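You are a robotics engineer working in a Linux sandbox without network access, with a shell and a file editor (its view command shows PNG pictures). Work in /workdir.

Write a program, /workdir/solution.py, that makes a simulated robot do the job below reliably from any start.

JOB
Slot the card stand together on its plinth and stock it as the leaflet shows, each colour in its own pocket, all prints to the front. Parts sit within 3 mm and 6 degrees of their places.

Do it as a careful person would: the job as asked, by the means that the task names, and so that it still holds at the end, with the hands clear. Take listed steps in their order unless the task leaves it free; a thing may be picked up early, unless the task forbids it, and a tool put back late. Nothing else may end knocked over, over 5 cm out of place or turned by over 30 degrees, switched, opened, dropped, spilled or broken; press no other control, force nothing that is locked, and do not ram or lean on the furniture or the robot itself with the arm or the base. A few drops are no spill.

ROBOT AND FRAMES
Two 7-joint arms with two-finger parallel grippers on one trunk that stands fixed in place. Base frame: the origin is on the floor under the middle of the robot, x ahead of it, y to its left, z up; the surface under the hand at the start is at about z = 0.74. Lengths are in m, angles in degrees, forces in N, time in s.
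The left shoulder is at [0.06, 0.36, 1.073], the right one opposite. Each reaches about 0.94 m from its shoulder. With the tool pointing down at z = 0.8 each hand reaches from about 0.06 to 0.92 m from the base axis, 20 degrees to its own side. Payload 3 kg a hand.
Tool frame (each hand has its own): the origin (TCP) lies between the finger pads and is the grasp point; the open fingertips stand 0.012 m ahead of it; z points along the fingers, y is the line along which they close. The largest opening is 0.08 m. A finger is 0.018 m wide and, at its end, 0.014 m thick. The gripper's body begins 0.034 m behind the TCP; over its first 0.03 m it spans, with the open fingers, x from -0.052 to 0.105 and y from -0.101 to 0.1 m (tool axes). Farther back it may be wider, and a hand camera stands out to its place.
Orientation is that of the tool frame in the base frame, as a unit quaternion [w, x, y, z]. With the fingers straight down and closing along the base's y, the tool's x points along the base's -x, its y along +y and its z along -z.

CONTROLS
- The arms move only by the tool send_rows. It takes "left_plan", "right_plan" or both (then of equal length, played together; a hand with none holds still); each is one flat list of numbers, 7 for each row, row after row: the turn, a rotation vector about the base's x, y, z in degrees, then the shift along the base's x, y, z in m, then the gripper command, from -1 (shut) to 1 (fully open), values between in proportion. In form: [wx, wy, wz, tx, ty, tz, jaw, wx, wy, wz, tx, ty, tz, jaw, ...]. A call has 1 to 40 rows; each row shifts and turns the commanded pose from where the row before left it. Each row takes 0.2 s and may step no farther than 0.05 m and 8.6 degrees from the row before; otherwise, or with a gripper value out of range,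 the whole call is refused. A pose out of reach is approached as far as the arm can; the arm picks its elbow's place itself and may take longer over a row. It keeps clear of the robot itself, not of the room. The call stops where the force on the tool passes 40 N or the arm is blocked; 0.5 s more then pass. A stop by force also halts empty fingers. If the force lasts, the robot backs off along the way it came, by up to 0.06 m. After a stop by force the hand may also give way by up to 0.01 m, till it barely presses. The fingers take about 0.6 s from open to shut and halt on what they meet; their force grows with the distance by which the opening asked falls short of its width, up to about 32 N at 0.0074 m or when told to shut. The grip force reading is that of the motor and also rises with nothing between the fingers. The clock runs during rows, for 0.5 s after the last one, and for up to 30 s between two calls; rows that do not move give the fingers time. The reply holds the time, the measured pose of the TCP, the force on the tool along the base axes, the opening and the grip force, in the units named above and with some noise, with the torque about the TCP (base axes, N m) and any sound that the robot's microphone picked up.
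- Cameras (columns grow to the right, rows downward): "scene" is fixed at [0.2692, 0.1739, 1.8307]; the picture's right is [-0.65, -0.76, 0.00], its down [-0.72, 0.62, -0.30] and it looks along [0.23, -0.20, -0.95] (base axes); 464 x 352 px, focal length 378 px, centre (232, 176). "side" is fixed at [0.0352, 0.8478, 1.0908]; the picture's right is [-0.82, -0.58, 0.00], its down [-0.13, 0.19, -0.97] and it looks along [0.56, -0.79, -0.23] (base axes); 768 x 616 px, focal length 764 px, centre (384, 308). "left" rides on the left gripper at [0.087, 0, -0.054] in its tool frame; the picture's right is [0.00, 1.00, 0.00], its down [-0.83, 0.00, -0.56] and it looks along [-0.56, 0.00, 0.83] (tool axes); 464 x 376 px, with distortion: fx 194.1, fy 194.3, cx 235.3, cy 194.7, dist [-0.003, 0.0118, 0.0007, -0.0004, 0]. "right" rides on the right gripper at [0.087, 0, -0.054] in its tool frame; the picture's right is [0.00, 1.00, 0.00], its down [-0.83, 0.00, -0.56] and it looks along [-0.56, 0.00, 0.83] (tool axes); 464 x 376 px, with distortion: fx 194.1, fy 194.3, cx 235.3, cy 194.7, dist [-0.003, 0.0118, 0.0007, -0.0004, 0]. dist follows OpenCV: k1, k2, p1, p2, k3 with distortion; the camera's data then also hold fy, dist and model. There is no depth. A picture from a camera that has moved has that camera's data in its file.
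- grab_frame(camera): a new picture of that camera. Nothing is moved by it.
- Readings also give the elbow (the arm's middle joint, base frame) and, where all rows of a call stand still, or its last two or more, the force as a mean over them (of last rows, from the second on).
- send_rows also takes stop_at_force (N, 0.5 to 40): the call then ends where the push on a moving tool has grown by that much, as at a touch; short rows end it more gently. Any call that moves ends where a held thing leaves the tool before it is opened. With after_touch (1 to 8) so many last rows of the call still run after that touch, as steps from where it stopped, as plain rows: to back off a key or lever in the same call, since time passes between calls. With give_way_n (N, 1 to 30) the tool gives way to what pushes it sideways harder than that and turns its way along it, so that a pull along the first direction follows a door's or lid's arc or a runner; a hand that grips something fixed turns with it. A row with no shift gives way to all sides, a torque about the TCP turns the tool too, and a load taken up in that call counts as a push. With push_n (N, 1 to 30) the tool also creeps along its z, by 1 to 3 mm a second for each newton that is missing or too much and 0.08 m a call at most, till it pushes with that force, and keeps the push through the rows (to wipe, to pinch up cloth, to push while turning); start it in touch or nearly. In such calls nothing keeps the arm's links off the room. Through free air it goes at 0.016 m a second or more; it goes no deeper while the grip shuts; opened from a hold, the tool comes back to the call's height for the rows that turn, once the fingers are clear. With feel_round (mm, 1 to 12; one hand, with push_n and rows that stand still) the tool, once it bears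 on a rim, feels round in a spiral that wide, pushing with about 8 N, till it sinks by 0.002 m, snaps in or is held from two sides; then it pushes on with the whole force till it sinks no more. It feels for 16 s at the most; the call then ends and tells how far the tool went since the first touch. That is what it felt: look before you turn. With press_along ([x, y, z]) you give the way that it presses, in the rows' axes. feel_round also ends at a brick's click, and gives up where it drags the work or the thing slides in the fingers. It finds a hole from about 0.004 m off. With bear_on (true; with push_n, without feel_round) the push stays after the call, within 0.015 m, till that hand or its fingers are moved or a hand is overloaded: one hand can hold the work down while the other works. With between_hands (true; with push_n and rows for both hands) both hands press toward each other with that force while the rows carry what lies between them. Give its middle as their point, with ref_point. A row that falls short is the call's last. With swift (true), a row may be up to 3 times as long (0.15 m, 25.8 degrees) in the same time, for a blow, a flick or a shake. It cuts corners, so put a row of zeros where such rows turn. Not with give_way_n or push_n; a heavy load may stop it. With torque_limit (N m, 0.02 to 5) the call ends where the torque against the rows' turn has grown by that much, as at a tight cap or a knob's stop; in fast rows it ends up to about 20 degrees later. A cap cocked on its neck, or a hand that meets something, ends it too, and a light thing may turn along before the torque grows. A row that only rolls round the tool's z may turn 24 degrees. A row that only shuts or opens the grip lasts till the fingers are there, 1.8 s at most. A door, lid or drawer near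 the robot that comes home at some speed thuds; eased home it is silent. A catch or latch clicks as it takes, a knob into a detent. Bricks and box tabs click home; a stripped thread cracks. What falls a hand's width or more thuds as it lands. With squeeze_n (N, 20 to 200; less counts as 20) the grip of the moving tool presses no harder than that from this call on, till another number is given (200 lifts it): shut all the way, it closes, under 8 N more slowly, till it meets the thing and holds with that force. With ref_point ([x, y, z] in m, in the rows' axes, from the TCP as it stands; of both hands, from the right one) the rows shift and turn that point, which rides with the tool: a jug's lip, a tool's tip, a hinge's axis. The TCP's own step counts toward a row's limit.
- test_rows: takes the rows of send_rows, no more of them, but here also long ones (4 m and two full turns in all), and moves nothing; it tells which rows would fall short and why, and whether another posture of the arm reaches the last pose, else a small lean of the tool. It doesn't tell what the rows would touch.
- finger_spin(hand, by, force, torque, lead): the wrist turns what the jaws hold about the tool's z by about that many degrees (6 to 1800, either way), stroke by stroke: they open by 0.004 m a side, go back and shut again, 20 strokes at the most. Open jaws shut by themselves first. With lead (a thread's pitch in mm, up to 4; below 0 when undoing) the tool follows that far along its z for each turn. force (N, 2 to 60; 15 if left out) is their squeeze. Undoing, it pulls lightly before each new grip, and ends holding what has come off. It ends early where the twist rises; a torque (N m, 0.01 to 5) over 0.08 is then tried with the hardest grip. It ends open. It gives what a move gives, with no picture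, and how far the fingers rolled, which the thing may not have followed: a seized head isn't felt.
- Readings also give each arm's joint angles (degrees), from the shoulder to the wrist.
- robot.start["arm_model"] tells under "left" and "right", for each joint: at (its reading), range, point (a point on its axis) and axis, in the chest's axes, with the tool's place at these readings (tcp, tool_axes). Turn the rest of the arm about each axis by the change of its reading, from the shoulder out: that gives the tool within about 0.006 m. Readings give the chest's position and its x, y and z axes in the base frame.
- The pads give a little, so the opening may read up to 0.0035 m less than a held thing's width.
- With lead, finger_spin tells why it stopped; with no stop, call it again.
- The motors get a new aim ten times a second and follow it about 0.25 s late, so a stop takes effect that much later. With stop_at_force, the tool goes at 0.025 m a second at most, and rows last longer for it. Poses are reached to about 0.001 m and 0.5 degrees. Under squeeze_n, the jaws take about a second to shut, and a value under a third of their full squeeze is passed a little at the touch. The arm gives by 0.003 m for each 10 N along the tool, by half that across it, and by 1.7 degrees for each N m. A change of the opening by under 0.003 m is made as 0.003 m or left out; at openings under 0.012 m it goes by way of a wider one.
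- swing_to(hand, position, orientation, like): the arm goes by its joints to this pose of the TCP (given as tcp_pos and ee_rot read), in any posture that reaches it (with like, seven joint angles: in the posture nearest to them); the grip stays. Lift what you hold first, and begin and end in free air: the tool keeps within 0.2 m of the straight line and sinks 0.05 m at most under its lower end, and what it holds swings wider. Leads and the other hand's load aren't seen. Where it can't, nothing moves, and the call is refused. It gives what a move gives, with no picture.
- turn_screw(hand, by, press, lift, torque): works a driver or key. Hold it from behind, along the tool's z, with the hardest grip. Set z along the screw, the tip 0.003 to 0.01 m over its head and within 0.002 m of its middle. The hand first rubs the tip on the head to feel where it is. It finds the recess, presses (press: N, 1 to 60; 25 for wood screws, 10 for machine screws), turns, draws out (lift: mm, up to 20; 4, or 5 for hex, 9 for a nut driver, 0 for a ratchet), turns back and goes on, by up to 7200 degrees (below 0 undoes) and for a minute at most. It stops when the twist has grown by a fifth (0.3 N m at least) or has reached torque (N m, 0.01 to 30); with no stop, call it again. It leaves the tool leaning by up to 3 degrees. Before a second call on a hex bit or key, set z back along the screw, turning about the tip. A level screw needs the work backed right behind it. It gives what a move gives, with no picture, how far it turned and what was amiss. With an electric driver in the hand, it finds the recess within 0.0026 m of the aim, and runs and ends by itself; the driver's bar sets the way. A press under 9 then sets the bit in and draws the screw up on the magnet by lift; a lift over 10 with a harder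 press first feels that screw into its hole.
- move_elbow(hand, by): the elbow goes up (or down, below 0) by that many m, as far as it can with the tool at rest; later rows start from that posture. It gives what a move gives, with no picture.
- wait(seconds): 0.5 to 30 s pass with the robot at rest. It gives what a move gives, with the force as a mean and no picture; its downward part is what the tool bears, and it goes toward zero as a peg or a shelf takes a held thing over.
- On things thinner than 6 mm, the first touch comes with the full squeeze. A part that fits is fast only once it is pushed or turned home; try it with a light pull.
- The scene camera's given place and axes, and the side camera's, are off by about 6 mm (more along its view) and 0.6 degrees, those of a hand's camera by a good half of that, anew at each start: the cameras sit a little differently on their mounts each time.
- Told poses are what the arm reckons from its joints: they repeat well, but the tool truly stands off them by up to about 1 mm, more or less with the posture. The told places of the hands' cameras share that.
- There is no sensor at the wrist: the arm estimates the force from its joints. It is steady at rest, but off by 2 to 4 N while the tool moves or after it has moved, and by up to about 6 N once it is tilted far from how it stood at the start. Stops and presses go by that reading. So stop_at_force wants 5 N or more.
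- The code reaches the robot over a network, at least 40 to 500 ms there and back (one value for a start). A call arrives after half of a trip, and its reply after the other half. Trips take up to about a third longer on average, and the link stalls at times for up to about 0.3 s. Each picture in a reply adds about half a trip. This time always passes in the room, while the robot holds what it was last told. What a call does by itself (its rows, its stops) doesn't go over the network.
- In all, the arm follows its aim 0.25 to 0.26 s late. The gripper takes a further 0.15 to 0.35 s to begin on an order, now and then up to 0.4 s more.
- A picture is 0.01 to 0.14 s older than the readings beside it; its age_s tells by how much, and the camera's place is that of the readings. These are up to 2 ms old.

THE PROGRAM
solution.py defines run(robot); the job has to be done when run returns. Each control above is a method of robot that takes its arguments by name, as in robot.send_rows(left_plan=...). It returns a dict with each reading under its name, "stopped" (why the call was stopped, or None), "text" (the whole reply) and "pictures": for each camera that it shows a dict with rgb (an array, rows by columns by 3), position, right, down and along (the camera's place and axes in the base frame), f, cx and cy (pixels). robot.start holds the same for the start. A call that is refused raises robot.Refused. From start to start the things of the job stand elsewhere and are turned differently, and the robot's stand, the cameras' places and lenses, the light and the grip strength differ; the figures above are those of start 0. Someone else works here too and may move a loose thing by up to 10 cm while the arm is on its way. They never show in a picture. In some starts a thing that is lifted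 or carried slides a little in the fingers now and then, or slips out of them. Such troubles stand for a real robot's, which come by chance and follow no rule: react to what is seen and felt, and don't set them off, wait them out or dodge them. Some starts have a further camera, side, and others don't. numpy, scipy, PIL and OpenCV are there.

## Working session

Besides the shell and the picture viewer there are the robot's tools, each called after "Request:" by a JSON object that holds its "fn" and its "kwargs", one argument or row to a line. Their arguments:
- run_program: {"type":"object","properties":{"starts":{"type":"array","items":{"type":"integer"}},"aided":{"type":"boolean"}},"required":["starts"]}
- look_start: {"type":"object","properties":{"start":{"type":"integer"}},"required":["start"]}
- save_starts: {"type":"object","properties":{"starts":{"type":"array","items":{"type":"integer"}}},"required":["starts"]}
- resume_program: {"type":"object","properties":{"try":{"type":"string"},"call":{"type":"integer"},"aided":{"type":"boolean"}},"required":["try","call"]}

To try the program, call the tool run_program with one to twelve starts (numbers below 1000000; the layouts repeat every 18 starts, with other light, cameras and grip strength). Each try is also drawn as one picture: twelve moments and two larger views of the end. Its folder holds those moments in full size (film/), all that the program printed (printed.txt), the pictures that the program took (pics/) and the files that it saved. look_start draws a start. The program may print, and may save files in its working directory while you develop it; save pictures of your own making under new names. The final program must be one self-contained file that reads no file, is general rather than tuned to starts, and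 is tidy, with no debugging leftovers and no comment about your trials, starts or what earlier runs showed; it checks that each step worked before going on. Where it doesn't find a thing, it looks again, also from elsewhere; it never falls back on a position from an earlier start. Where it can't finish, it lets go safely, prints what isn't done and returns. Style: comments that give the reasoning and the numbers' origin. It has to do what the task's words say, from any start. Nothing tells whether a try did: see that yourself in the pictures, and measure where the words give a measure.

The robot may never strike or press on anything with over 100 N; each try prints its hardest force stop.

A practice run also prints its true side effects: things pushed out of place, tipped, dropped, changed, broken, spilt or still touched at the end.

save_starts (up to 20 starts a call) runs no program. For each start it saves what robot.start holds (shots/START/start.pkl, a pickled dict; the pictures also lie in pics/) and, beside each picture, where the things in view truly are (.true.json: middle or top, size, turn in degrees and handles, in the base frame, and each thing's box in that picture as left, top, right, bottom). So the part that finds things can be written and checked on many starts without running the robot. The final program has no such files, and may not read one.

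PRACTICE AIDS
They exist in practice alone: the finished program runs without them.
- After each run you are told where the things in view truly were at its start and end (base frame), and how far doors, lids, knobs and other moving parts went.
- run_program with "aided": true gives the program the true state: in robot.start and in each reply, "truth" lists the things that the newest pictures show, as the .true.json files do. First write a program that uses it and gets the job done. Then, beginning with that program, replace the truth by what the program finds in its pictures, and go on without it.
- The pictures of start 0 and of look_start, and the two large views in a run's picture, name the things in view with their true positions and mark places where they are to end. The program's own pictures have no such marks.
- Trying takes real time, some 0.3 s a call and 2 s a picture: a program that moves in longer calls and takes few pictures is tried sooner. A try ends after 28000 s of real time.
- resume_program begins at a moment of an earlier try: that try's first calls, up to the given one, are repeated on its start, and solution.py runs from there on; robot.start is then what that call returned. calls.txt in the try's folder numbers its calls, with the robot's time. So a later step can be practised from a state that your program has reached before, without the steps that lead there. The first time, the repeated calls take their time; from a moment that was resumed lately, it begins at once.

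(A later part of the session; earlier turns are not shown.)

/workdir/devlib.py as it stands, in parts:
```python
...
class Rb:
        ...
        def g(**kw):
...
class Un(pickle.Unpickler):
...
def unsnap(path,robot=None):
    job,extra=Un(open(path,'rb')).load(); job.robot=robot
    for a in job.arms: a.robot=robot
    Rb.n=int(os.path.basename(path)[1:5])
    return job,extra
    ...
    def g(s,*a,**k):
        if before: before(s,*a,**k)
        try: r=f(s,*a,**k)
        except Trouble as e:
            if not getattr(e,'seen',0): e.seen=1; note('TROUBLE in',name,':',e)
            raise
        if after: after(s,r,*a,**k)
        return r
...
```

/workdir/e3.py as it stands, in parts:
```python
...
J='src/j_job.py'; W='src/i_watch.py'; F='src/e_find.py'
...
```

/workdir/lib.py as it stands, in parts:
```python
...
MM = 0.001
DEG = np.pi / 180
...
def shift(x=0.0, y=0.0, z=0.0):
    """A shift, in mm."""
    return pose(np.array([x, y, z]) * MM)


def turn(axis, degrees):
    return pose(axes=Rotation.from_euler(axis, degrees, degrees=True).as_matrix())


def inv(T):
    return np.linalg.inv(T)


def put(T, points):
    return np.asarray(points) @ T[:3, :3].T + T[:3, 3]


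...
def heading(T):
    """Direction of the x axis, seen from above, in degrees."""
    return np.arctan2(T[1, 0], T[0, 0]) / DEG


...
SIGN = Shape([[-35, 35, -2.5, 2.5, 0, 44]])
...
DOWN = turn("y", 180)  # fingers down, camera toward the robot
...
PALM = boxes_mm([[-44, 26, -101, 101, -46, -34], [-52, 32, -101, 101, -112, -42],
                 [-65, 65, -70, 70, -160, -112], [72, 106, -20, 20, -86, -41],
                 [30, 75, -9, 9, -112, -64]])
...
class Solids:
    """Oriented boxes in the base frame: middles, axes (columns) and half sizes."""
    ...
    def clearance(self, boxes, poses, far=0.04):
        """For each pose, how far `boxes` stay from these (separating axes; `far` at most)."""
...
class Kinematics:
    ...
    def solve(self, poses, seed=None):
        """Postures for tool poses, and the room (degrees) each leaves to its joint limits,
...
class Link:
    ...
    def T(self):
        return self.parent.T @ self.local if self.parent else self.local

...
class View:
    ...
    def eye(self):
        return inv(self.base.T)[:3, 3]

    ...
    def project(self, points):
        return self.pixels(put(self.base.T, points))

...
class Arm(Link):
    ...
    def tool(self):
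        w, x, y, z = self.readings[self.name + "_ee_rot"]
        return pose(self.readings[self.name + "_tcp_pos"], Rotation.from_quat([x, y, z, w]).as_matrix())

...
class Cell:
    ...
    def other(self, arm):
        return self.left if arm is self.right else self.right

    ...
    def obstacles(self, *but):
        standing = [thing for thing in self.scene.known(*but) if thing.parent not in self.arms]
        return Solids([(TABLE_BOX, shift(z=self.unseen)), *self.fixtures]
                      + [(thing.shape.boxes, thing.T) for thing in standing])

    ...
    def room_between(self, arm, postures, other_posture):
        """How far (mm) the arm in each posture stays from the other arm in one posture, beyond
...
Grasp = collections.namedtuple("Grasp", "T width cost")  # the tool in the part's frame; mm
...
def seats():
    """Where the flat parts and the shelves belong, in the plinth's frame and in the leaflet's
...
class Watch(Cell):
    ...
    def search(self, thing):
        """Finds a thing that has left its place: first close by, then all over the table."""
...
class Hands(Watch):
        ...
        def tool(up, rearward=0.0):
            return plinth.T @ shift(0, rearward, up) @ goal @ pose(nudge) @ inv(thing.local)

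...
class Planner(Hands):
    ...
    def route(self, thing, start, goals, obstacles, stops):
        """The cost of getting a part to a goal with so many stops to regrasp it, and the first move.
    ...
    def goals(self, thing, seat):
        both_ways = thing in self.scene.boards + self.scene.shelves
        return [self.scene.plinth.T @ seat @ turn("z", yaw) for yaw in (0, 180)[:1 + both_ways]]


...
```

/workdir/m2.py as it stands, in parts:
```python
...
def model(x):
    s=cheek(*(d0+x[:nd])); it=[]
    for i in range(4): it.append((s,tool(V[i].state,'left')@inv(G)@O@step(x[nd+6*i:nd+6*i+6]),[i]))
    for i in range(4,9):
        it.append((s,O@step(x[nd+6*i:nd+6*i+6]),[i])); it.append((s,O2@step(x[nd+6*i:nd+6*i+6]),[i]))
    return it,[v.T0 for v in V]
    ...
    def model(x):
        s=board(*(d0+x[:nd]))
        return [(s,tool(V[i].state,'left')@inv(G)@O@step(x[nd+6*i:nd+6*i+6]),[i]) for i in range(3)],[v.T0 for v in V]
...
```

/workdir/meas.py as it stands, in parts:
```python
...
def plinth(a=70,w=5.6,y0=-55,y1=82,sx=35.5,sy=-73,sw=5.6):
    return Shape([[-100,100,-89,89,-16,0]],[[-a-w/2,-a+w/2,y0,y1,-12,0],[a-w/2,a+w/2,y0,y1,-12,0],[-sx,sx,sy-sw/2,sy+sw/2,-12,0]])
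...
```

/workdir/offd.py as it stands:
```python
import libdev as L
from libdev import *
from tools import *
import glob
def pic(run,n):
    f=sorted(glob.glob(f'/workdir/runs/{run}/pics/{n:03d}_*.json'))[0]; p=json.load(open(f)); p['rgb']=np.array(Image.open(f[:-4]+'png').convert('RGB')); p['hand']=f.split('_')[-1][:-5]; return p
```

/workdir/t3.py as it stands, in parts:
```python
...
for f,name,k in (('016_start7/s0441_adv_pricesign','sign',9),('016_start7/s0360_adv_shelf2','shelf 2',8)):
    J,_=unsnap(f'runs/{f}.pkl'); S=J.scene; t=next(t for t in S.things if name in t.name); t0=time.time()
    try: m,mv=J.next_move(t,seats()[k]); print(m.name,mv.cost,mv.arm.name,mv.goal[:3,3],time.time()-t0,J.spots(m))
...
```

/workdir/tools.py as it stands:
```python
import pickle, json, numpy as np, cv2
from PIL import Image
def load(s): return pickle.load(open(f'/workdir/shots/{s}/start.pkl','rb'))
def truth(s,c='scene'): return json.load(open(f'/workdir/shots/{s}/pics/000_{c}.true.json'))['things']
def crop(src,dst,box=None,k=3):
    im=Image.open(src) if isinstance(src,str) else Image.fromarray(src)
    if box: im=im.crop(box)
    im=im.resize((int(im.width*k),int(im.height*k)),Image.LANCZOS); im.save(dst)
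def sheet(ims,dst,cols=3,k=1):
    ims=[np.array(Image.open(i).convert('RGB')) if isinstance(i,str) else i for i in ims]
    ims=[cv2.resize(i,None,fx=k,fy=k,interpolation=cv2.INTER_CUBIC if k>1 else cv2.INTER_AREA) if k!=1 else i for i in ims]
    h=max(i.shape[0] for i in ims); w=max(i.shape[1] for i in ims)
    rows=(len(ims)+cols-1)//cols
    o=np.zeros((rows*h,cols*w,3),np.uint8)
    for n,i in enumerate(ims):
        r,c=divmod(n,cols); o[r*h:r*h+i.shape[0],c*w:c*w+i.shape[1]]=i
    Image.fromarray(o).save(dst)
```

```bash
cd /workdir && for s in 61 63; do echo "=== $s"; awk '/ADVANCE price/{f=1} f' runs/028_start$s/log.txt | grep -vE "swing|fit [0-9]+ (plinth|rack|shelf|cheek|board|.*pack)" | cut -c1-190 | head -60; done
```

```text
=== 61
[385] ADVANCE price sign
[385]   inspect price sign right
[386]    send_ l 1  t 615.9 [427.4   2.5 921.8] F [0.4, -0.6, 0.5] gap 15.3 
[392]    send_ r 17  t 630.1 [223.5 225.7 827.7] F [2.6, 2.7, 4.3] gap 79.9  right hand out of reach, approached as far as the arm can:row 16 (row 16: the arm would meet the robot's body; sh
[394]     fit 1 price sign:0.96/52 | price sign[ 0.13 -0.7  -0.18  0.18  0.01 -0.13]
[394]     darkness 1.0
[394]   pick price sign right cost 2.5 w 70 open 80 at [ 0.  0. 34.] dir [-0.    0.26 -0.97] lean [ 0.25  0.06 -0.97]
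[396]     fit 1 price sign:0.84/62 | price sign[-0.59 -0.47 -0.04  0.07 -0.04  0.03]
[396]     fit 2 price sign:0.88/114 | price sign[ 0.18 -0.32  0.11  0.13  0.01  0.02]
[397]    send_ r 1  t 643.0 [299.3 288.9 835.2] F [1.4, 0.8, -1.7] gap 79.9 
[398]    send_ r 1  t 643.9 [302.4 290.1 821.2] F [0.5, -0.6, -2.2] gap 79.9 
[399]    send_ r 8 {'stop_at_force': 9} t 646.1 [313.2 292.2 783. ] F [2.6, 0.6, -0.9] gap 79.9 
[400]    send_ r 1 {'squeeze_n': 200} t 647.9 [313.3 292.1 782.5] F [2.8, 0.8, -0.9] gap 70.0 
[401]    send_ r 4  t 649.3 [313.3 292.1 822.7] F [1.2, 1.7, -1.9] gap 70.0 
[401]   SETDOWN price sign [0.59 0.17 0.74] [0. 0. 1.]
[403]    send_ r 1  t 653.5 [589.8 164.7 798.9] F [0.6, 1.2, -1.5] gap 70.0 
[405]    send_ l 1  t 659.4 [692.9 344.4 876. ] F [-0.7, -0.4, -0.6] gap 79.9 
[409]    send_ r 1  t 661.0 [590.  164.  786.7] F [1.1, 0.5, -1.8] gap 70.0 
[410]    send_ r 10 {'stop_at_force': 9} t 663.8 [591.3 165.3 774.5] F [-0.8, 1.1, 0.1] gap 70.0 stopped in row 10 (right hand): the force on the tool changed by as much as was asked; the co
[411]    send_ r 1  t 665.0 [591.  164.2 774.6] F [-0.9, 1.4, -2.1] gap 79.9 
[412]    send_ r 4  t 666.5 [582.9 178.1 827.2] F [0.8, 2.6, -2.0] gap 79.9 
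[412] ADVANCE price sign
[412]   inspect price sign left
[413]    send_ r 3  t 668.4 [582.6 177.6 917. ] F [-0.6, -1.2, -3.3] gap 79.9 
[419]     fit 2 price sign:0.38/132 | price sign[-0.72  2.9  -5.22  1.71 -1.28 -0.73]
[419]   SEARCH price sign
[420]    send_ l 4  t 683.8 [664.4 293.7 926.8] F [-1.8, 0.0, -2.4] gap 79.9 
[426]     fit 3 price sign:0.83/83 | price sign[-0.06 -2.38 -1.49 -2.74 -1.67  0.42]
[426]    FIND price sign True (array([602.61, 143.82, 741.79]), array([0.01, 1.  , 0.03]))
[427]    send_ l 1  t 694.3 [482.6 255.4 977.7] F [-1.6, -1.5, 0.6] gap 79.9 
[429]    send_ l 1  t 697.8 [645.1 128.2 866. ] F [2.0, -0.3, 0.7] gap 79.9 
[431]    send_ l 1  t 699.3 [644.9 128.6 890.4] F [0.4, 0.0, -0.5] gap 79.9 
[433]    send_ l 2  t 703.6 [572.6 195.6 856. ] F [-2.2, -1.5, -0.8] gap 79.9 
[434]     fit 2 price sign:0.79/112 | price sign[ 0.68  0.41 -0.13  0.72  0.84 -0.49]
[434]     darkness 0.94
[434] TROUBLE in next_move : there is no way to grasp the price sign
[434] RECOVER
[434] ADVANCE price sign
[434] TROUBLE in next_move : there is no way to grasp the price sign
[434] RECOVER
[434] ADVANCE price sign
[434] TROUBLE in next_move : there is no way to grasp the price sign
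[434] RECOVER
[434] ADVANCE price sign
[434] TROUBLE in next_move : there is no way to grasp the price sign
[434] RECOVER
[434] ADVANCE price sign
[434] TROUBLE in next_move : there is no way to grasp the price sign
[434] RECOVER
[434] ADVANCE price sign
[434] TROUBLE in next_move : there is no way to grasp the price sign
[434] RECOVER
[436] END 907.531818151474
=== 63
[362] ADVANCE price sign
[362]   inspect price sign left
[364]     fit 1 price sign:0.98/49 | price sign[-0.34 -0.03 -0.13  0.02 -0.03 -0.09]
[364]     darkness 1.0
[364]   pick price sign left cost 1.9 w 70 open 80 at [ 0.  0. 34.] dir [ 0.   -0.26 -0.97] lean [-0.26  0.04 -0.97]
[366]     fit 1 price sign:0.98/62 | price sign[ 0.46  0.27 -0.13  0.13 -0.01  0.19]
[366]     fit 2 price sign:0.96/112 | price sign[ 0.    0.19 -0.01  0.12 -0.08  0.12]
[367]    send_ l 1  t 564.2 [372.7 395.  835.9] F [-0.2, -0.9, -1.0] gap 79.8 
[368]    send_ l 1  t 565.0 [369.6 395.4 821.3] F [-0.5, -1.1, -0.3] gap 79.8 
[369]    send_ l 8 {'stop_at_force': 9} t 567.2 [359.  397.1 782.7] F [-0.1, -1.1, -0.4] gap 79.8 
[370]    send_ l 1 {'squeeze_n': 200} t 568.8 [359.  397.1 782.7] F [0.1, -1.1, -0.8] gap 70.0 
[371]    send_ l 5  t 570.4 [358.7 397.4 822.1] F [0.5, -1.3, -1.5] gap 70.0 
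[371]   SETDOWN price sign [ 0.37 -0.18  0.75] [0. 0. 1.]
[372]    send_ r 2  t 571.5 [478.6  99.8 948.4] F [-0.8, 0.0, -0.9] gap 15.4 
[375]    send_ l 3  t 577.9 [358.8 396.9 912.7] F [-0.3, 0.0, -1.5] gap 70.0 
[378]    send_ l 4  t 582.8 [ 364.7 -180.2  807.3] F [0.1, -0.3, 0.3] gap 70.0 
[380]    send_ r 1  t 586.8 [ 548.8 -336.   911.9] F [0.0, 0.9, 2.2] gap 80.1 
[384]    send_ l 1  t 588.3 [ 366.2 -180.3  795.3] F [-0.1, -0.7, 0.1] gap 70.0 
[385]    send_ l 10 {'stop_at_force': 9} t 590.8 [ 365.9 -181.3  782.5] F [-1.4, -0.2, 0.2] gap 70.0 stopped in row 10 (left hand): the force on the tool changed by as much as was asked; the
[386]    send_ l 1  t 592.0 [ 365.7 -180.8  782.5] F [-0.9, 0.3, 0.2] gap 80.1 
[387]    send_ l 4  t 593.3 [ 351.5 -188.1  834.5] F [-0.3, 0.9, -0.3] gap 80.1 
[387] ADVANCE price sign
[387]   inspect price sign right
[388]    send_ l 2  t 595.0 [ 352.5 -188.3  890.8] F [-0.4, -0.6, 1.5] gap 80.1 
[392]    send_ r 1  t 603.8 [ 420.1 -274.8  870. ] F [-0.1, 1.9, 2.2] gap 80.1 
[394]    send_ r 1  t 605.0 [ 420.4 -275.5  895.2] F [-0.9, 0.8, -0.4] gap 80.1 
[396]    send_ r 1  t 608.6 [291.2 -52.1 804.4] F [-0.9, -0.5, -0.9] gap 80.1 
[397]     fit 2 price sign:0.54/87 | price sign[-1.21 -2.94 -1.37 -1.92 -0.94 -0.17]
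[397]   SEARCH price sign
[398]    send_ r 3  t 610.7 [291.7 -52.4 895.2] F [0.0, -0.6, -2.2] gap 80.1 
[404]     fit 3 price sign:0.09/102 | price sign[ 0.11  4.1   0.12 -0.13 -2.    2.33]
[404]     fit 3 price sign:0.02/94 | price sign[-0.73  0.48 -0.5  -0.1   0.43 -0.29]
[404]     fit 3 price sign:0.08/103 | price sign[-0.61  2.09 -0.07 -1.22  1.7  -0.29]
[404]    FIND price sign False 
[410]     fit 3 price sign:0.30/100 | price sign[-0.    4.11 -3.18 -1.22  1.56  9.42]
[410]     fit 3 price sign:0.21/118 | price sign[-0.85  0.18  0.09 -0.13  5.38  0.93]
[410]     fit 3 price sign:0.47/107 | price sign[-3.07 -5.94  0.74  0.33  2.97  0.47]
[410]    FIND price sign False 
[436]     fit 12 price sign:0.15/91 | price sign[-1.86  0.58  3.35 -2.53  1.14 -3.22]
[436]     fit 12 price sign:0.10/91 | price sign[ 0.54 -0.37  0.37  1.34  3.8   1.01]
[436]     fit 12 price sign:0.24/84 | price sign[-3.54 -0.5  -0.68  0.72  3.39  0.02]
[436]    FIND price sign False 
[464]     fit 12 price sign:0.16/58 | price sign[ 1.98  0.66 -2.37 -0.37  0.29  0.39]
[464]     fit 12 price sign:0.06/64 | price sign[-4.03 -0.1  -1.73 -0.11  1.09  0.21]
[464]     fit 12 price sign:0.30/90 | price sign[ 1.11 -0.84 -1.09  0.49  1.91 -0.79]
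[464]    FIND price sign False 
[464] TROUBLE in search : the price sign is not to be found
[464] RECOVER
[464] ADVANCE price sign
[464]   SEARCH price sign
[470]     fit 3 price sign:0.38/125 | price sign[ 0.36  0.67 -3.51  1.85  3.45  1.  ]
[470]     fit 3 price sign:0.22/109 | price sign[-0.02  1.73  0.66  2.55  4.43  0.03]
[470]     fit 3 price sign:0.34/94 | price sign[-0.26 -1.28 -3.25  0.05  2.99 -1.49]
[470]    FIND price sign False 
[472]    send_ r 1  t 723.0 [345.5 -66.6 899.3] F [-0.9, -0.1, -0.8] gap 80.1 
[474]    send_ r 1  t 724.4 [345.5 -65.8 923.7] F [1.1, 0.3, -3.1] gap 80.1 
[476]    send_ r 1  t 728.6 [ 423.6 -229.2  905.3] F [0.2, 0.7, 1.2] gap 80.1 
[479]     fit 3 price sign:0.01/111 | price sign[-0.51  0.27 -0.58 -0.05  0.95  0.45]
[479]     fit 3 price sign:0.00/104 | price sign[ 0.  0. -0.  0.  0. -0.]
[479]     fit 3 price sign:0.25/103 | price sign[ 1.01  2.71 -2.24 -2.72 -1.85 -2.39]
```

```bash
cd /workdir && for s in 52 53 55 62; do echo "=== $s"; grep -E "FOOT|CENTRE|TROUBLE|darkness|MISPLACED|SETDOWN|REL price" runs/028_start$s/log.txt | cut -c1-120; done
```

```text
=== 52
[384]     darkness 0.95
[401]    REL price sign [-0.03 -0.65 29.37  1.2   0.22  0.47] eye [-131.77  -44.17  222.62]
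[404]   FOOT [ 0.  0. -0. -0.  0. -0.]
[406]    REL price sign [ 4.08 -5.15 14.87  0.81 -0.16 -0.12] eye [-131.94  -44.54  222.67]
[412]    REL price sign [ 0.08 -0.16 -0.    0.14  0.11  0.15] eye [-131.74  -45.63  222.71]
[414]     darkness 0.92
[449]   CENTRE pink pack [ 0.32 -1.51 -0.  ]
[637] MISPLACED []
=== 53
[369]   CENTRE shelf 1 [-1.2  -1.09  0.  ]
[382]     darkness 1.0
[389]   SETDOWN price sign [ 0.32 -0.22  0.75] [0. 0. 1.]
[414]     darkness 0.99
[432]    REL price sign [ 0.16  0.7  30.23  0.86 -0.09 -0.59] eye [153.96 -28.71 252.61]
[435]   FOOT [ 0. -0.  0.  0.  0. -0.]
[437]    REL price sign [ 3.96 -4.61 16.36  0.52  0.03  0.02] eye [153.76 -28.66 252.62]
[443]    REL price sign [-0.04 -0.11 -0.    0.13 -0.02  0.06] eye [154.   -29.58 252.57]
[448]     darkness 0.95
[490]   SETDOWN pink pack [ 0.32 -0.22  0.8 ] [0. 0. 1.]
[572]   CENTRE blue pack [ 1.49 -0.12  0.  ]
[696] MISPLACED []
=== 55
[268] TROUBLE in pick : stopped in row 5 (right hand): the held thing left the tool
[394]     darkness 0.99
[410]    REL price sign [ 0.85 -0.63 33.88 -0.32 -0.05  0.03] eye [-175.72  -43.35  193.65]
[413]   FOOT [ 0.  0.  0.  0.  0. -0.]
[415]    REL price sign [ 4.04 -4.76 19.15  0.15  0.09  0.07] eye [-176.02  -43.09  193.77]
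[421]    REL price sign [-0.11 -0.17 -0.01  0.21 -0.02  0.06] eye [-175.84  -43.31  193.68]
[425]     darkness 0.97
[470]   SETDOWN blue pack [ 0.56 -0.42  0.8 ] [0. 0. 1.]
[471] TROUBLE in set_down : stopped (right hand): the held thing left the tool
[495]   SETDOWN pink pack [ 0.38 -0.42  0.76] [ 0. -1.  0.]
[521]   SETDOWN pink pack [ 0.47 -0.4   0.8 ] [0. 0. 1.]
[540]   SETDOWN pink pack [ 0.37 -0.33  0.79] [1. 0. 0.]
[562]   SETDOWN pink pack [ 0.47 -0.4   0.8 ] [0. 0. 1.]
[582] TROUBLE in pick : stopped in row 5 (right hand): the held thing left the tool
[694]   CENTRE red pack [-0.59  1.38  0.  ]
[782] MISPLACED []
=== 62
[365]     darkness 1.0
[372]   SETDOWN price sign [ 0.32 -0.25  0.75] [0. 0. 1.]
[390]     darkness 1.0
[409]    REL price sign [-0.17 -0.72 31.31 -0.07  0.33 -0.05] eye [148.72 -37.3  253.24]
[412]   FOOT [ 0. -0.  0. -0. -0. -0.]
[414]    REL price sign [ 4.29 -5.41 16.19  0.4   0.04  0.05] eye [148.98 -37.53 252.89]
[420]    REL price sign [ 0.06 -0.13 -0.    0.06  0.05 -0.02] eye [148.8  -37.88 252.79]
[422]     darkness 0.95
[459]   CENTRE pink pack [-0.2 -1.4 -0. ]
[481]   SETDOWN yellow pack [ 0.38 -0.18  0.76] [0. 1. 0.]
[502]   SETDOWN yellow pack [ 0.56 -0.33  0.8 ] [0. 0. 1.]
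[524]   SETDOWN yellow pack [ 0.32 -0.25  0.79] [1. 0. 0.]
[545]   SETDOWN yellow pack [ 0.56 -0.33  0.8 ] [0. 0. 1.]
[619]   CENTRE blue pack [ 1.26 -1.71 -0.  ]
[627]   CENTRE blue pack [1.43 0.97 0.  ]
[709]   CENTRE green pack [ 1.68 -0.2   0.  ]
[764] MISPLACED []
```

```bash
cd /workdir && cat > t37.py <<'EOF'
from offd import *
import re
L.note=lambda *a:None
for d in sorted(glob.glob('runs/02[2378]_*')):
    log=open(d+'/log.txt').read() if os.path.exists(d+'/log.txt') else ''
    for m in re.finditer(r'\[(\d+)\]   SETDOWN price',log):
        n=int(m.group(1)); F=[f for f in sorted(glob.glob(d+'/s*_adv_pricesign.pkl')) if int(os.path.basename(f)[1:5])>n]
        if not F: continue
        try: J,_=unsnap(F[0])
        except Exception as e: print(d,e); continue
        t=J.scene.sign
        if t.local is None: continue
        pk=re.findall(r'pick price sign (\w+).*at \[(.*?)\] dir \[(.*?)\]',log[:m.start()])[-1]; arm=getattr(J,pk[0])
        dirp=np.array(pk[2].split(),float); dirn=t.T[:3,:3].T@arm.tool[:3,2]
        nxt=re.search(r'fit \d price sign:([\d./]+)',log[m.end():][log[m.end():].find('inspect'):]).group(1)
        print(d[5:],n,pk[0],'lean at pick %.1f at release %.1f'%(np.arctan2(dirp[1],-dirp[2])/DEG,np.arctan2(dirn[1],-dirn[2])/DEG),'tool tilt',(np.arccos(-arm.tool[2,2])/DEG).round(1),'up',t.T[2,:3],'next',nxt)
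EOF
python t37.py; ls runs/028_start61/film | head -20; ls runs/028_start61/pics | tail -32 | grep png
```

```text
022_start35 397 left lean at pick -24.8 at release -20.5 tool tilt 20.3 up [0. 0. 1.] next 0.25/72
022_start41 427 left lean at pick -24.8 at release -26.2 tool tilt 26.2 up [-0. -0.  1.] next 0.90/134
023_start44 378 left lean at pick -24.8 at release -25.0 tool tilt 24.8 up [-0.  0.  1.] next 1.00/99
023_start44 389 left lean at pick -24.8 at release -25.0 tool tilt 24.9 up [-0.  0.  1.] next 1.00/99
023_start44 558 left lean at pick 34.8 at release 21.0 tool tilt 21.1 up [0. 0. 1.] next 0.55/95
023_start45 368 left lean at pick -15.0 at release -15.0 tool tilt 15.1 up [ 0. -0.  1.] next 0.75/91
00_0s.png
01_25s.png
02_51s.png
03_115s.png
04_144s.png
05_184s.png
06_230s.png
07_289s.png
08_359s.png
09_476s.png
10_590s.png
11_711s.png
418_left.png
419_right.png
426_left.png
427_right.png
437_right.png
439_right.png
450_left.png
451_right.png
452_left.png
461_left.png
463_left.png
466_left.png
468_left.png
470_left.png
475_left.png
479_left.pngTraceback (most recent call last):
  File "/workdir/t37.py", line 15, in <module>
    nxt=re.search(r'fit \d price sign:([\d./]+)',log[m.end():][log[m.end():].find('inspect'):]).group(1)
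        ^^^^^^^^^^^^^^^^^^^^^^^^^^^^^^^^^^^^^^^^^^^^^^^^^^^^^^^^^^^^^^^^^^^^^^^^^^^^^^^^^^^^^^^^^^^^^
AttributeError: 'NoneType' object has no attribute 'group'
```

```bash
cd /workdir && sed -i "s/nxt=re.search(\(.*\)).group(1)/nxt=re.search(\1); nxt=nxt and nxt.group(1)/" t37.py && python t37.py
```

```text
022_start35 397 left lean at pick -24.8 at release -20.5 tool tilt 20.3 up [0. 0. 1.] next 0.25/72
022_start41 427 left lean at pick -24.8 at release -26.2 tool tilt 26.2 up [-0. -0.  1.] next 0.90/134
023_start44 378 left lean at pick -24.8 at release -25.0 tool tilt 24.8 up [-0.  0.  1.] next 1.00/99
023_start44 389 left lean at pick -24.8 at release -25.0 tool tilt 24.9 up [-0.  0.  1.] next 1.00/99
023_start44 558 left lean at pick 34.8 at release 21.0 tool tilt 21.1 up [0. 0. 1.] next 0.55/95
023_start45 368 left lean at pick -15.0 at release -15.0 tool tilt 15.1 up [ 0. -0.  1.] next 0.75/91
027_start53 384 left lean at pick -24.8 at release -24.9 tool tilt 24.9 up [ 0. -0.  1.] next None
027_start59 374 left lean at pick -24.8 at release -25.0 tool tilt 24.9 up [0. 0. 1.] next 0.69/115
027_start61 379 right lean at pick 15.0 at release 15.0 tool tilt 14.9 up [-0.01 -0.    1.  ] next 0.84/135
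028_start53 389 left lean at pick -24.8 at release -24.8 tool tilt 24.9 up [ 0. -0.  1.] next 1.00/109
028_start61 401 right lean at pick 15.0 at release 16.7 tool tilt 16.4 up [ 0. -0.  1.] next 0.38/132
028_start62 372 left lean at pick -24.8 at release -25.8 tool tilt 25.7 up [0. 0. 1.] next 0.88/126
028_start63 371 left lean at pick -15.0 at release -16.5 tool tilt 16.4 up [-0.  0.  1.] next 0.54/87
```

```bash
cd /workdir && ls runs/*/s*_about.pkl | sed 's/runs\///' | tr '\n' ' ' && cat > t38.py <<'EOF'
from offd import *
L.note=lambda *a:None
rows=[]
for f in ['028_start63/s0404','028_start61/s0426']:
    J,V=unsnap(f'runs/{f}_about.pkl'); 
    rows.append(np.hstack([v.rgb.clip(0,255).astype(np.uint8) for v in V]))
J,V=unsnap('runs/028_start61/s0434_i_pricesign.pkl'); rows.append(np.hstack([v.rgb.clip(0,255).astype(np.uint8) for v in V+V[:1]]))
cv2.imwrite('v/a.png',np.vstack(rows)[...,::-1])
EOF
python t38.py
```

```text
022_start22/s0551_about.pkl 022_start29/s0065_about.pkl 022_start29/s0464_about.pkl 022_start29/s0470_about.pkl 022_start29/s0532_about.pkl 022_start29/s0538_about.pkl 022_start29/s0601_about.pkl 022_start31/s0409_about.pkl 022_start31/s0415_about.pkl 022_start31/s0477_about.pkl 022_start31/s0483_about.pkl 022_start31/s0546_about.pkl 022_start31/s0552_about.pkl 022_start31/s0615_about.pkl 022_start31/s0621_about.pkl 022_start31/s0684_about.pkl 022_start31/s0690_about.pkl 022_start31/s0753_about.pkl 022_start31/s0759_about.pkl 022_start31/s0822_about.pkl 022_start31/s0828_about.pkl 022_start31/s0891_about.pkl 022_start31/s0897_about.pkl 022_start31/s0960_about.pkl 022_start31/s0966_about.pkl 022_start31/s1029_about.pkl 022_start31/s1035_about.pkl 022_start32/s0162_about.pkl 022_start32/s0177_about.pkl 022_start32/s0188_about.pkl 022_start32/s0199_about.pkl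 022_start33/s0401_about.pkl 022_start33/s0409_about.pkl 022_start33/s0468_about.pkl 022_start33/s0474_about.pkl 022_start33/s0534_about.pkl 022_start33/s0540_about.pkl 022_start33/s0600_about.pkl 022_start33/s0606_about.pkl 022_start33/s0666_about.pkl 022_start33/s0672_about.pkl 022_start33/s0732_about.pkl 022_start33/s0738_about.pkl 022_start33/s0798_about.pkl 022_start33/s0804_about.pkl 022_start33/s0864_about.pkl 022_start33/s0870_about.pkl 022_start33/s0930_about.pkl 022_start33/s0936_about.pkl 022_start33/s0996_about.pkl 022_start33/s1002_about.pkl 022_start35/s0279_about.pkl 022_start35/s0434_about.pkl 022_start35/s0443_about.pkl 022_start39/s0133_about.pkl 022_start41/s0102_about.pkl 022_start41/s0130_about.pkl 022_start41/s0466_about.pkl 022_start41/s0474_about.pkl 023_start40/s0160_about.pkl 023_start40/s0768_about.pkl 023_start40/s0847_about.pkl 023_start43/s0211_about.pkl 023_start43/s0232_about.pkl 023_start43/s0257_about.pkl 023_start44/s0588_about.pkl 023_start44/s0596_about.pkl 023_start44/s0659_about.pkl 023_start44/s0667_about.pkl 023_start44/s0731_about.pkl 023_start44/s0739_about.pkl 023_start44/s0803_about.pkl 023_start44/s0811_about.pkl 023_start44/s0875_about.pkl 023_start44/s0883_about.pkl 023_start44/s0947_about.pkl 023_start44/s0955_about.pkl 023_start44/s1019_about.pkl 023_start44/s1027_about.pkl 023_start44/s1091_about.pkl 023_start44/s1099_about.pkl 023_start45/s0518_about.pkl 023_start46/s0444_about.pkl 023_start48/s0097_about.pkl 023_start48/s0104_about.pkl 023_start48/s0114_about.pkl 023_start48/s0123_about.pkl 023_start49/s0496_about.pkl 023_start49/s0507_about.pkl 023_start49/s0513_about.pkl 023_start49/s0575_about.pkl 023_start49/s0581_about.pkl 023_start49/s0644_about.pkl 023_start49/s0650_about.pkl 023_start49/s0713_about.pkl 023_start49/s0719_about.pkl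 023_start49/s0782_about.pkl 023_start49/s0788_about.pkl 023_start49/s0851_about.pkl 023_start49/s0857_about.pkl 023_start49/s0920_about.pkl 023_start49/s0926_about.pkl 023_start49/s0989_about.pkl 023_start49/s0995_about.pkl 023_start49/s1058_about.pkl 023_start49/s1064_about.pkl 023_start49/s1127_about.pkl 023_start49/s1133_about.pkl 024_start6/s0125_about.pkl 024_start6/s0132_about.pkl 024_start6/s0138_about.pkl 024_start6/s0145_about.pkl 024_start6/s0151_about.pkl 024_start6/s0157_about.pkl 024_start6/s0165_about.pkl 024_start6/s0171_about.pkl 026_start6/s0229_about.pkl 027_start50/s0069_about.pkl 027_start50/s0075_about.pkl 027_start55/s0081_about.pkl 027_start55/s0243_about.pkl 027_start55/s0429_about.pkl 027_start55/s0481_about.pkl 027_start55/s0497_about.pkl 027_start55/s0505_about.pkl 027_start55/s0523_about.pkl 027_start55/s0533_about.pkl 027_start55/s0598_about.pkl 027_start55/s0609_about.pkl 027_start55/s0674_about.pkl 027_start55/s0685_about.pkl 027_start55/s0750_about.pkl 027_start55/s0761_about.pkl 027_start55/s0826_about.pkl 027_start55/s0837_about.pkl 027_start55/s0902_about.pkl 027_start55/s0913_about.pkl 027_start55/s0978_about.pkl 027_start55/s0989_about.pkl 027_start55/s1054_about.pkl 027_start55/s1065_about.pkl 027_start55/s1130_about.pkl 027_start55/s1141_about.pkl 027_start55/s1206_about.pkl 027_start55/s1217_about.pkl 027_start57/s0507_about.pkl 027_start57/s0723_about.pkl 027_start58/s0406_about.pkl 027_start58/s0603_about.pkl 028_start55/s0277_about.pkl 028_start55/s0480_about.pkl 028_start55/s0593_about.pkl 028_start61/s0426_about.pkl 028_start63/s0404_about.pkl 028_start63/s0410_about.pkl 028_start63/s0470_about.pkl 028_start63/s0479_about.pkl 028_start63/s0540_about.pkl 028_start63/s0549_about.pkl 028_start63/s0610_about.pkl 028_start63/s0619_about.pkl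 028_start63/s0680_about.pkl 028_start63/s0689_about.pkl 028_start63/s0750_about.pkl 028_start63/s0759_about.pkl 
```

View /workdir/v/a.png

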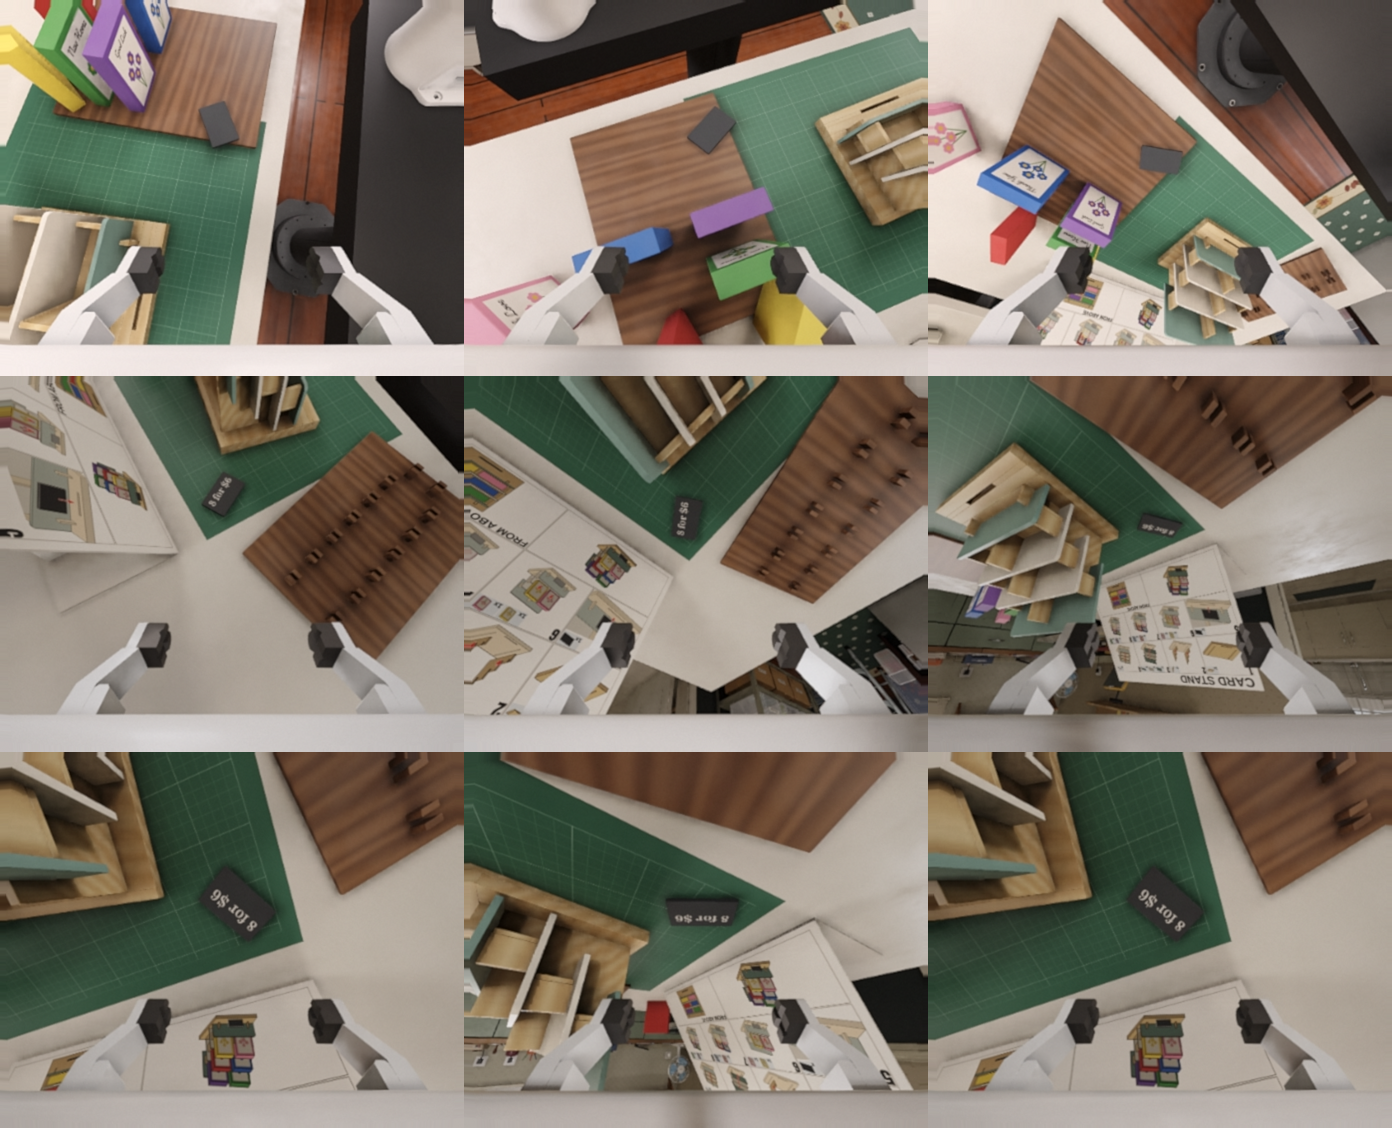

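```bash
cd /workdir && cat > t39.py <<'EOF'
from offd import *
L.note=lambda *a:None
old=L.grasps_for
def mk(ways):
    G=[Grasp(shift(*p)@turn('x',l)@turn('z',f+90)@DOWN,70,c) for p,l,c in ways for f in (0,180)]
    room=Solids([(SIGN.boxes,np.eye(4))]).clearance(PALM,[g.T for g in G]); return [g for g,r in zip(G,room) if r>.004]
new=mk([((0,-o,44-d),l,abs(l)/60-d/20+o/10) for d in (10,6,2) for o in (0,4,7,9) for l in (10,13,16,19,22,25,30,35,45)])
seen=set()
for d in sorted(glob.glob('runs/02[378]_*')):
    F=sorted(glob.glob(d+'/s*_adv_pricesign.pkl'))
    if not F or d[-2:] in seen: continue
    seen.add(d[-2:]); J,_=unsnap(F[0]); t=J.scene.sign; out=[]
    if t.local is None: continue
    for G in (old(SIGN),new):
        L.grasps_for=lambda s:G; J.setbacks=[]
        c,m=J.route(t,t.T,J.goals(t,seats()[9]),J.obstacles(t),0)
        out.append('%5.1f '%c+(f'{m.arm.name[0]} {np.arctan2(m.grasp.T[1,2],-m.grasp.T[2,2])/DEG:3.0f} {m.grasp.T[1:3,3]*1e3} reach {m.arm.model.solve(t.T@m.grasp.T)[1][0]:.0f} {m.arm.model.solve(m.goal@m.grasp.T)[1][0]:.0f} room {J.obstacles(t).clearance(PALM,m.goal@m.grasp.T)[0]*1e3:.1f}' if m else ''))
    print(d[-2:],t.T[:2,3],heading(t.T).round(),' | '.join(out),flush=True)
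EOF
python t39.py
```

```text
36 [0.38 0.31] -72.0   3.6 r  35 [ 0. 34.] reach 47 40 room 6.7 |   3.6 r  35 [ 0. 34.] reach 47 40 room 6.7
38 [0.48 0.28] -70.0   3.0 r  25 [ 0. 34.] reach 44 26 room 5.3 |   3.0 r  25 [ 0. 34.] reach 44 26 room 5.3
40 [0.31 0.23] -78.0   2.8 r  35 [ 0. 34.] reach 59 38 room 7.5 |   2.8 r  35 [ 0. 34.] reach 59 38 room 7.5
44 [0.32 0.37] -91.0   inf  |   inf 
45 [0.36 0.4 ] -99.0   inf  |   5.1 l  30 [ 0. 38.] reach 6 15 room 10.5
46 [0.38 0.45] -100.0   4.0 l  25 [ 0. 34.] reach 19 17 room 5.1 |   4.0 l  25 [ 0. 34.] reach 19 17 room 5.1
48 [0.44 0.31] -100.0   4.0 r  25 [ 0. 34.] reach 24 26 room 4.8 |   3.7 r  19 [-7. 34.] reach 29 33 room 5.7
49 [0.39 0.32] -77.0   3.5 r  35 [ 0. 34.] reach 45 51 room 7.8 |   3.5 r  35 [ 0. 34.] reach 45 51 room 7.8
50 [0.46 0.45] -105.0   4.0 l  25 [ 0. 34.] reach 8 21 room 3.9 |   3.6 l  19 [-7. 34.] reach 13 28 room 4.8
51 [0.38 0.26] -92.0   3.1 r  35 [ 0. 34.] reach 52 43 room 6.5 |   3.1 r  35 [ 0. 34.] reach 52 43 room 6.5
52 [0.31 0.23] -75.0   2.8 r  35 [ 0. 34.] reach 57 36 room 7.7 |   2.8 r  35 [ 0. 34.] reach 57 36 room 7.7
53 [0.31 0.27] -89.0   inf  |   4.3 r  13 [-9. 34.] reach 33 27 room 2.1
54 [0.38 0.31] -72.0   3.5 r  35 [ 0. 34.] reach 47 40 room 7.9 |   3.5 r  35 [ 0. 34.] reach 47 40 room 7.9
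55 [0.38 0.25] -96.0   4.4 r  25 [ 0. 34.] reach 21 22 room 4.2 |   3.6 r  16 [-9. 34.] reach 28 31 room 4.2
56 [0.48 0.28] -70.0   3.1 r  25 [ 0. 34.] reach 44 27 room 4.9 |   3.1 r  25 [ 0. 34.] reach 44 27 room 4.9
57 [0.31 0.24] -82.0   inf  |   4.2 r  13 [-9. 34.] reach 40 27 room 1.9
58 [0.31 0.23] -78.0   2.9 r  35 [ 0. 34.] reach 59 38 room 5.7 |   2.9 r  35 [ 0. 34.] reach 59 38 room 5.7
59 [0.32 0.36] -100.0   inf  |   inf 
60 [0.41 0.27] -74.0   3.1 l  35 [ 0. 42.] reach 19 42 room 12.0 |   3.1 l  35 [ 0. 42.] reach 19 42 room 12.0
61 [0.31 0.29] -76.0   inf  |   3.9 r  16 [-9. 34.] reach 43 21 room 4.3
62 [0.32 0.37] -91.0   inf  |   inf 
63 [0.36 0.4 ] -99.0   inf  |   5.1 l  30 [ 0. 38.] reach 5 15 room 10.2
```

```bash
cd /workdir && sed -n '/def rate/,/def moves/p' src/j_job.py | tail -20 && cat > t40.py <<'EOF'
from offd import *
L.note=lambda *a:None
for d in ('028_start62','027_start59','028_start53','028_start61','028_start63'):
    J,_=unsnap(sorted(glob.glob('runs/'+d+'/s*_adv_pricesign.pkl'))[0]); t=J.scene.sign; print(d,t.T[:3,3],heading(t.T).round(),J.scene.plinth.T[:2,3],heading(J.scene.plinth.T).round())
    for arm in J.arms:
        for l in (10,13,16,19,25,35):
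            G=shift(0,-9,34)@turn('x',l)@turn('z',90)@DOWN
            if (t.T@G)[0,0]>0: G=G@turn('z',180)
            q,r=arm.model.solve([t.T@G,J.goals(t,seats()[9])[0]@G]); print(' ',arm.name,l,r.round(),J.room_between(arm,q,J.parked[J.other(arm)]).round(),(q[0]/DEG).round())
EOF
python t40.py
```

```text
        some = np.nonzero(costs < np.inf)[0]
        if len(some):
            postures, reach = arm.model.solve(tools[some])
            balls, radii = arm.model.balls(postures)
            free = (obstacles.to_points(balls).min(2) - radii).min(1) > 0.01
            # Rows go well only near the usual posture: on the arm's own side, the elbow up.
            across = -arm.model.side * tools[some, 1, 3]
            odd = 8 * np.maximum(across - 0.15, 0) + np.maximum(abs(postures[:, 2]) / DEG - 25, 0) / 15
            for stage in (back(tools[some], STAND_OFF), raised(tools[some], 100)):
                postures, there = arm.model.solve(stage, postures)
                reach = np.minimum(reach, there)
                if (across > 0.1).any():
                    free &= self.room_between(arm, postures, self.parked[self.other(arm)]) > 10
            effort = 6 / np.maximum(reach, 3) + 1.5 * (1 + tools[some, 2, 2]) + odd
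            costs[some] += np.where(free & (reach > 3), effort, np.inf)
        for tool in (tool for which, tool in self.setbacks if which is arm):
            costs += 4 * np.exp(-np.linalg.norm((tools - tool)[:, :3] * [3, 3, 3, 30], axis=(1, 2)))
        return costs, openings

    def moves(self, arm, thing, start, goals, obstacles):
028_start62 [0.32 0.37 0.75] -91.0 [0.46 0.03] -95.0
  left 10 [-1. 26.] [40. 40.] [ -4.  10.  -1. 174.  -3. -23.  -3.]
  left 13 [-1. 26.] [40. 40.] [ -4.  12.  -1. 174.  -3. -29.  -3.]
  left 16 [-1. 25.] [40. 40.] [ -4.  16.  -1. 174.  -3. -33.  -4.]
  left 19 [-1. 24.] [40. 40.] [ -5.  21.  -0. 174.  -3. -33.  -4.]
  left 25 [-1. 20.] [40. 40.] [ -8.  28.   1. 174.  -3. -33.  -6.]
  left 35 [-1. -1.] [40. 40.] [-11.  37.   1. 174.  -5. -33.  -9.]
  right 10 [33. 38.] [-8. 40.] [ 73.  63.  -1.  63. -11.  52.  81.]
  right 13 [34. 29.] [-6. 40.] [ 74.  63.  -1.  64. -15.  51.  84.]
  right 16 [32. 22.] [-4. 40.] [ 74.  63.  -2.  65. -18.  50.  87.]
  right 19 [29. 20.] [-1. 40.] [ 75.  62.  -2.  65. -22.  50.  90.]
  right 25 [24. 22.] [ 2. 40.] [ 77.  62.  -4.  66. -28.  49.  95.]
  right 35 [18. 26.] [-14.  40.] [ 85.  64. -14.  67. -31.  48. 101.]
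027_start59 [0.32 0.36 0.75] -100.0 [ 0.46 -0.01] -92.0
  left 10 [-1. 33.] [40. 40.] [ -2.   9.  -3. 174.  -8. -23.  -8.]
  left 13 [-1. 33.] [40. 40.] [ -4.  12.  -2. 174.  -8. -29.  -9.]
  left 16 [-1. 23.] [40. 40.] [ -5.  16.  -2. 174.  -8. -33.  -9.]
  left 19 [-1. 20.] [40. 40.] [ -7.  21.  -1. 174.  -8. -33. -11.]
  left 25 [-1. 25.] [40. 40.] [-12.  28.   2. 174.  -8. -33. -14.]
  left 35 [-1. -1.] [40. 40.] [-15.  38.  -2. 174. -14. -33. -18.]
  right 10 [29. 31.] [-11.  40.] [ 74.  61.  -1.  66. -12.  52.  90.]
  right 13 [26. 29.] [-11.  40.] [ 74.  61.  -1.  66. -15.  52.  93.]
  right 16 [24. 21.] [-10.  40.] [ 76.  61.  -3.  66. -17.  52.  95.]
  right 19 [22. 21.] [-10.  40.] [ 78.  62.  -5.  67. -18.  52.  97.]
  right 25 [19. 27.] [-6. 40.] [ 83.  62. -11.  66. -19.  52. 100.]
  right 35 [14. -1.] [-17.  40.] [ 90.  65. -19.  65. -22.  54. 105.]
028_start53 [0.31 0.27 0.75] -89.0 [ 0.47 -0.02] -96.0
  left 10 [-1. 34.] [40. 40.] [ 25.  10.   5. 174.  17. -22.  15.]
  left 13 [-1. 34.] [40. 40.] [ 26.  13.   6. 174.  18. -28.  15.]
  left 16 [-1. 33.] [40. 40.] [ 23.  16.  10. 174.  21. -33.  14.]
  left 19 [-1. 23.] [40. 40.] [-89. -42. 117. 174. -34. -33.  71.]
  left 25 [-1. 25.] [40. 40.] [ -55.   14.   64.  170. -144.   26.  119.]
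  left 35 [-1. 19.] [40. 40.] [   0.    5.   22.  172. -152.   33.  119.]
  right 10 [37. 32.] [40. 40.] [ 72.  44.  -2.  99. -15.  34.  82.]
  right 13 [33. 27.] [40. 40.] [ 73.  44.  -2.  99. -20.  33.  86.]
  right 16 [28. 21.] [32. 40.] [ 73.  44.  -3. 100. -24.  33.  91.]
  right 19 [24. 21.] [24. 40.] [ 75.  44.  -4. 100. -29.  33.  95.]
  right 25 [20. 25.] [11. 40.] [ 84.  45. -13. 101. -29.  31.  99.]
  right 35 [16. -1.] [-1. 40.] [101.  50. -30. 102. -25.  28. 103.]
028_start61 [0.31 0.29 0.75] -76.0 [ 0.46 -0.  ] -102.0
  left 10 [-1. 29.] [40. 40.] [ 18.  10.  10. 174.  25. -21.  18.]
  left 13 [-1. 29.] [40. 40.] [ -68.   19.   63.  168. -120.   21.  119.]
  left 16 [-1. 28.] [40. 40.] [ -71.   20.   67.  169. -124.   25.  119.]
  left 19 [-1. 26.] [40. 40.] [ -62.   15.   63.  169. -130.   23.  119.]
  left 25 [-1. 19.] [40. 40.] [ -26.    7.   37.  169. -140.   22.  119.]
  left 35 [-1.  9.] [40. 40.] [   4.    5.   16.  172. -142.   33.  119.]
  right 10 [52. 30.] [40. 40.] [ 72.  47.  -2.  95. -13.  34.  67.]
  right 13 [47. 23.] [40. 40.] [ 72.  46.  -2.  96. -18.  32.  72.]
  right 16 [43. 21.] [37. 40.] [ 73.  46.  -3.  97. -23.  30.  76.]
  right 19 [38. 20.] [30. 40.] [ 74.  46.  -4.  98. -28.  29.  81.]
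  right 25 [27. 23.] [19. 40.] [ 76.  46.  -6.  99. -39.  28.  92.]
  right 35 [18. 25.] [ 9. 40.] [ 92.  49. -23. 101. -40.  22. 101.]
028_start63 [0.36 0.4  0.75] -99.0 [0.51 0.1 ] -87.0
  left 10 [-1. 27.] [40. 40.] [-14.  12.   1. 174. -11. -18. -11.]
  left 13 [-1. 26.] [40. 40.] [-15.  14.   1. 174. -12. -24. -12.]
  left 16 [-1. 26.] [40. 40.] [-17.  17.   2. 174. -12. -30. -13.]
  left 19 [-1. 24.] [40. 40.] [-20.  20.   4. 174. -11. -33. -15.]
  left 25 [-1. 19.] [40. 40.] [-31.  26.  12. 174.  -9. -33. -22.]
  left 35 [ 5. -1.] [40. 40.] [  -6.    8.   -3.  166.  159.   29. -176.]
  right 10 [-1. 52.] [ 6. 40.] [72. 83. -2. 27. -8. 69. 83.]
  right 13 [-1. 48.] [ 4. 40.] [ 72.  83.  -2.  27. -11.  69.  85.]
  right 16 [-3. 41.] [ 3. 40.] [ 73.  82.  -2.  27. -15.  68.  87.]
  right 19 [ 1. 33.] [ 3. 40.] [ 73.  81.  -2.  31. -19.  67.  89.]
  right 25 [ 4. 20.] [ 6. 40.] [ 75.  80.  -2.  34. -25.  66.  94.]
  right 35 [ 3. 24.] [11. 40.] [ 78.  81.  -6.  33. -32.  67.  99.]
```

```bash
cd /workdir && cat > t41.py <<'EOF'
from offd import *
L.note=lambda *a:None
ims=[]
for f in ('028_start61/s0434_i_pricesign','028_start62/s0422_i_pricesign','028_start55/s0425_i_pricesign'):
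    J,V=unsnap(f'runs/{f}.pkl'); t=J.scene.sign; v=V[0]; y=2.5*np.sign(put(inv(t.T),v.eye)[1])
    X,Z=np.meshgrid(np.arange(-40,40,.2),np.arange(49,-5,-.2)); P=np.stack([X,np.full_like(X,y),Z],-1)*MM
    im=cv2.remap(v.rgb,np.float32(v.project(put(t.T,P))),None,cv2.INTER_CUBIC).clip(0,255).astype(np.uint8); ims.append(im)
    print(y,[(z,int(im[int((49-z)*5),65:335].mean())) for z in range(2,44,2)])
cv2.imwrite('v/a.png',np.hstack(ims)[...,::-1])
EOF
python t41.py
```

```text
2.5 [(2, 45), (4, 45), (6, 44), (8, 45), (10, 62), (12, 83), (14, 101), (16, 105), (18, 95), (20, 104), (22, 71), (24, 45), (26, 45), (28, 45), (30, 45), (32, 45), (34, 45), (36, 45), (38, 45), (40, 45), (42, 45)]
-2.5 [(2, 131), (4, 124), (6, 121), (8, 120), (10, 108), (12, 53), (14, 25), (16, 30), (18, 33), (20, 34), (22, 62), (24, 90), (26, 87), (28, 96), (30, 98), (32, 81), (34, 55), (36, 39), (38, 39), (40, 40), (42, 39)]
-2.5 [(2, 136), (4, 131), (6, 131), (8, 137), (10, 123), (12, 47), (14, 20), (16, 27), (18, 31), (20, 34), (22, 54), (24, 80), (26, 80), (28, 90), (30, 86), (32, 80), (34, 51), (36, 37), (38, 38), (40, 39), (42, 39)]
```

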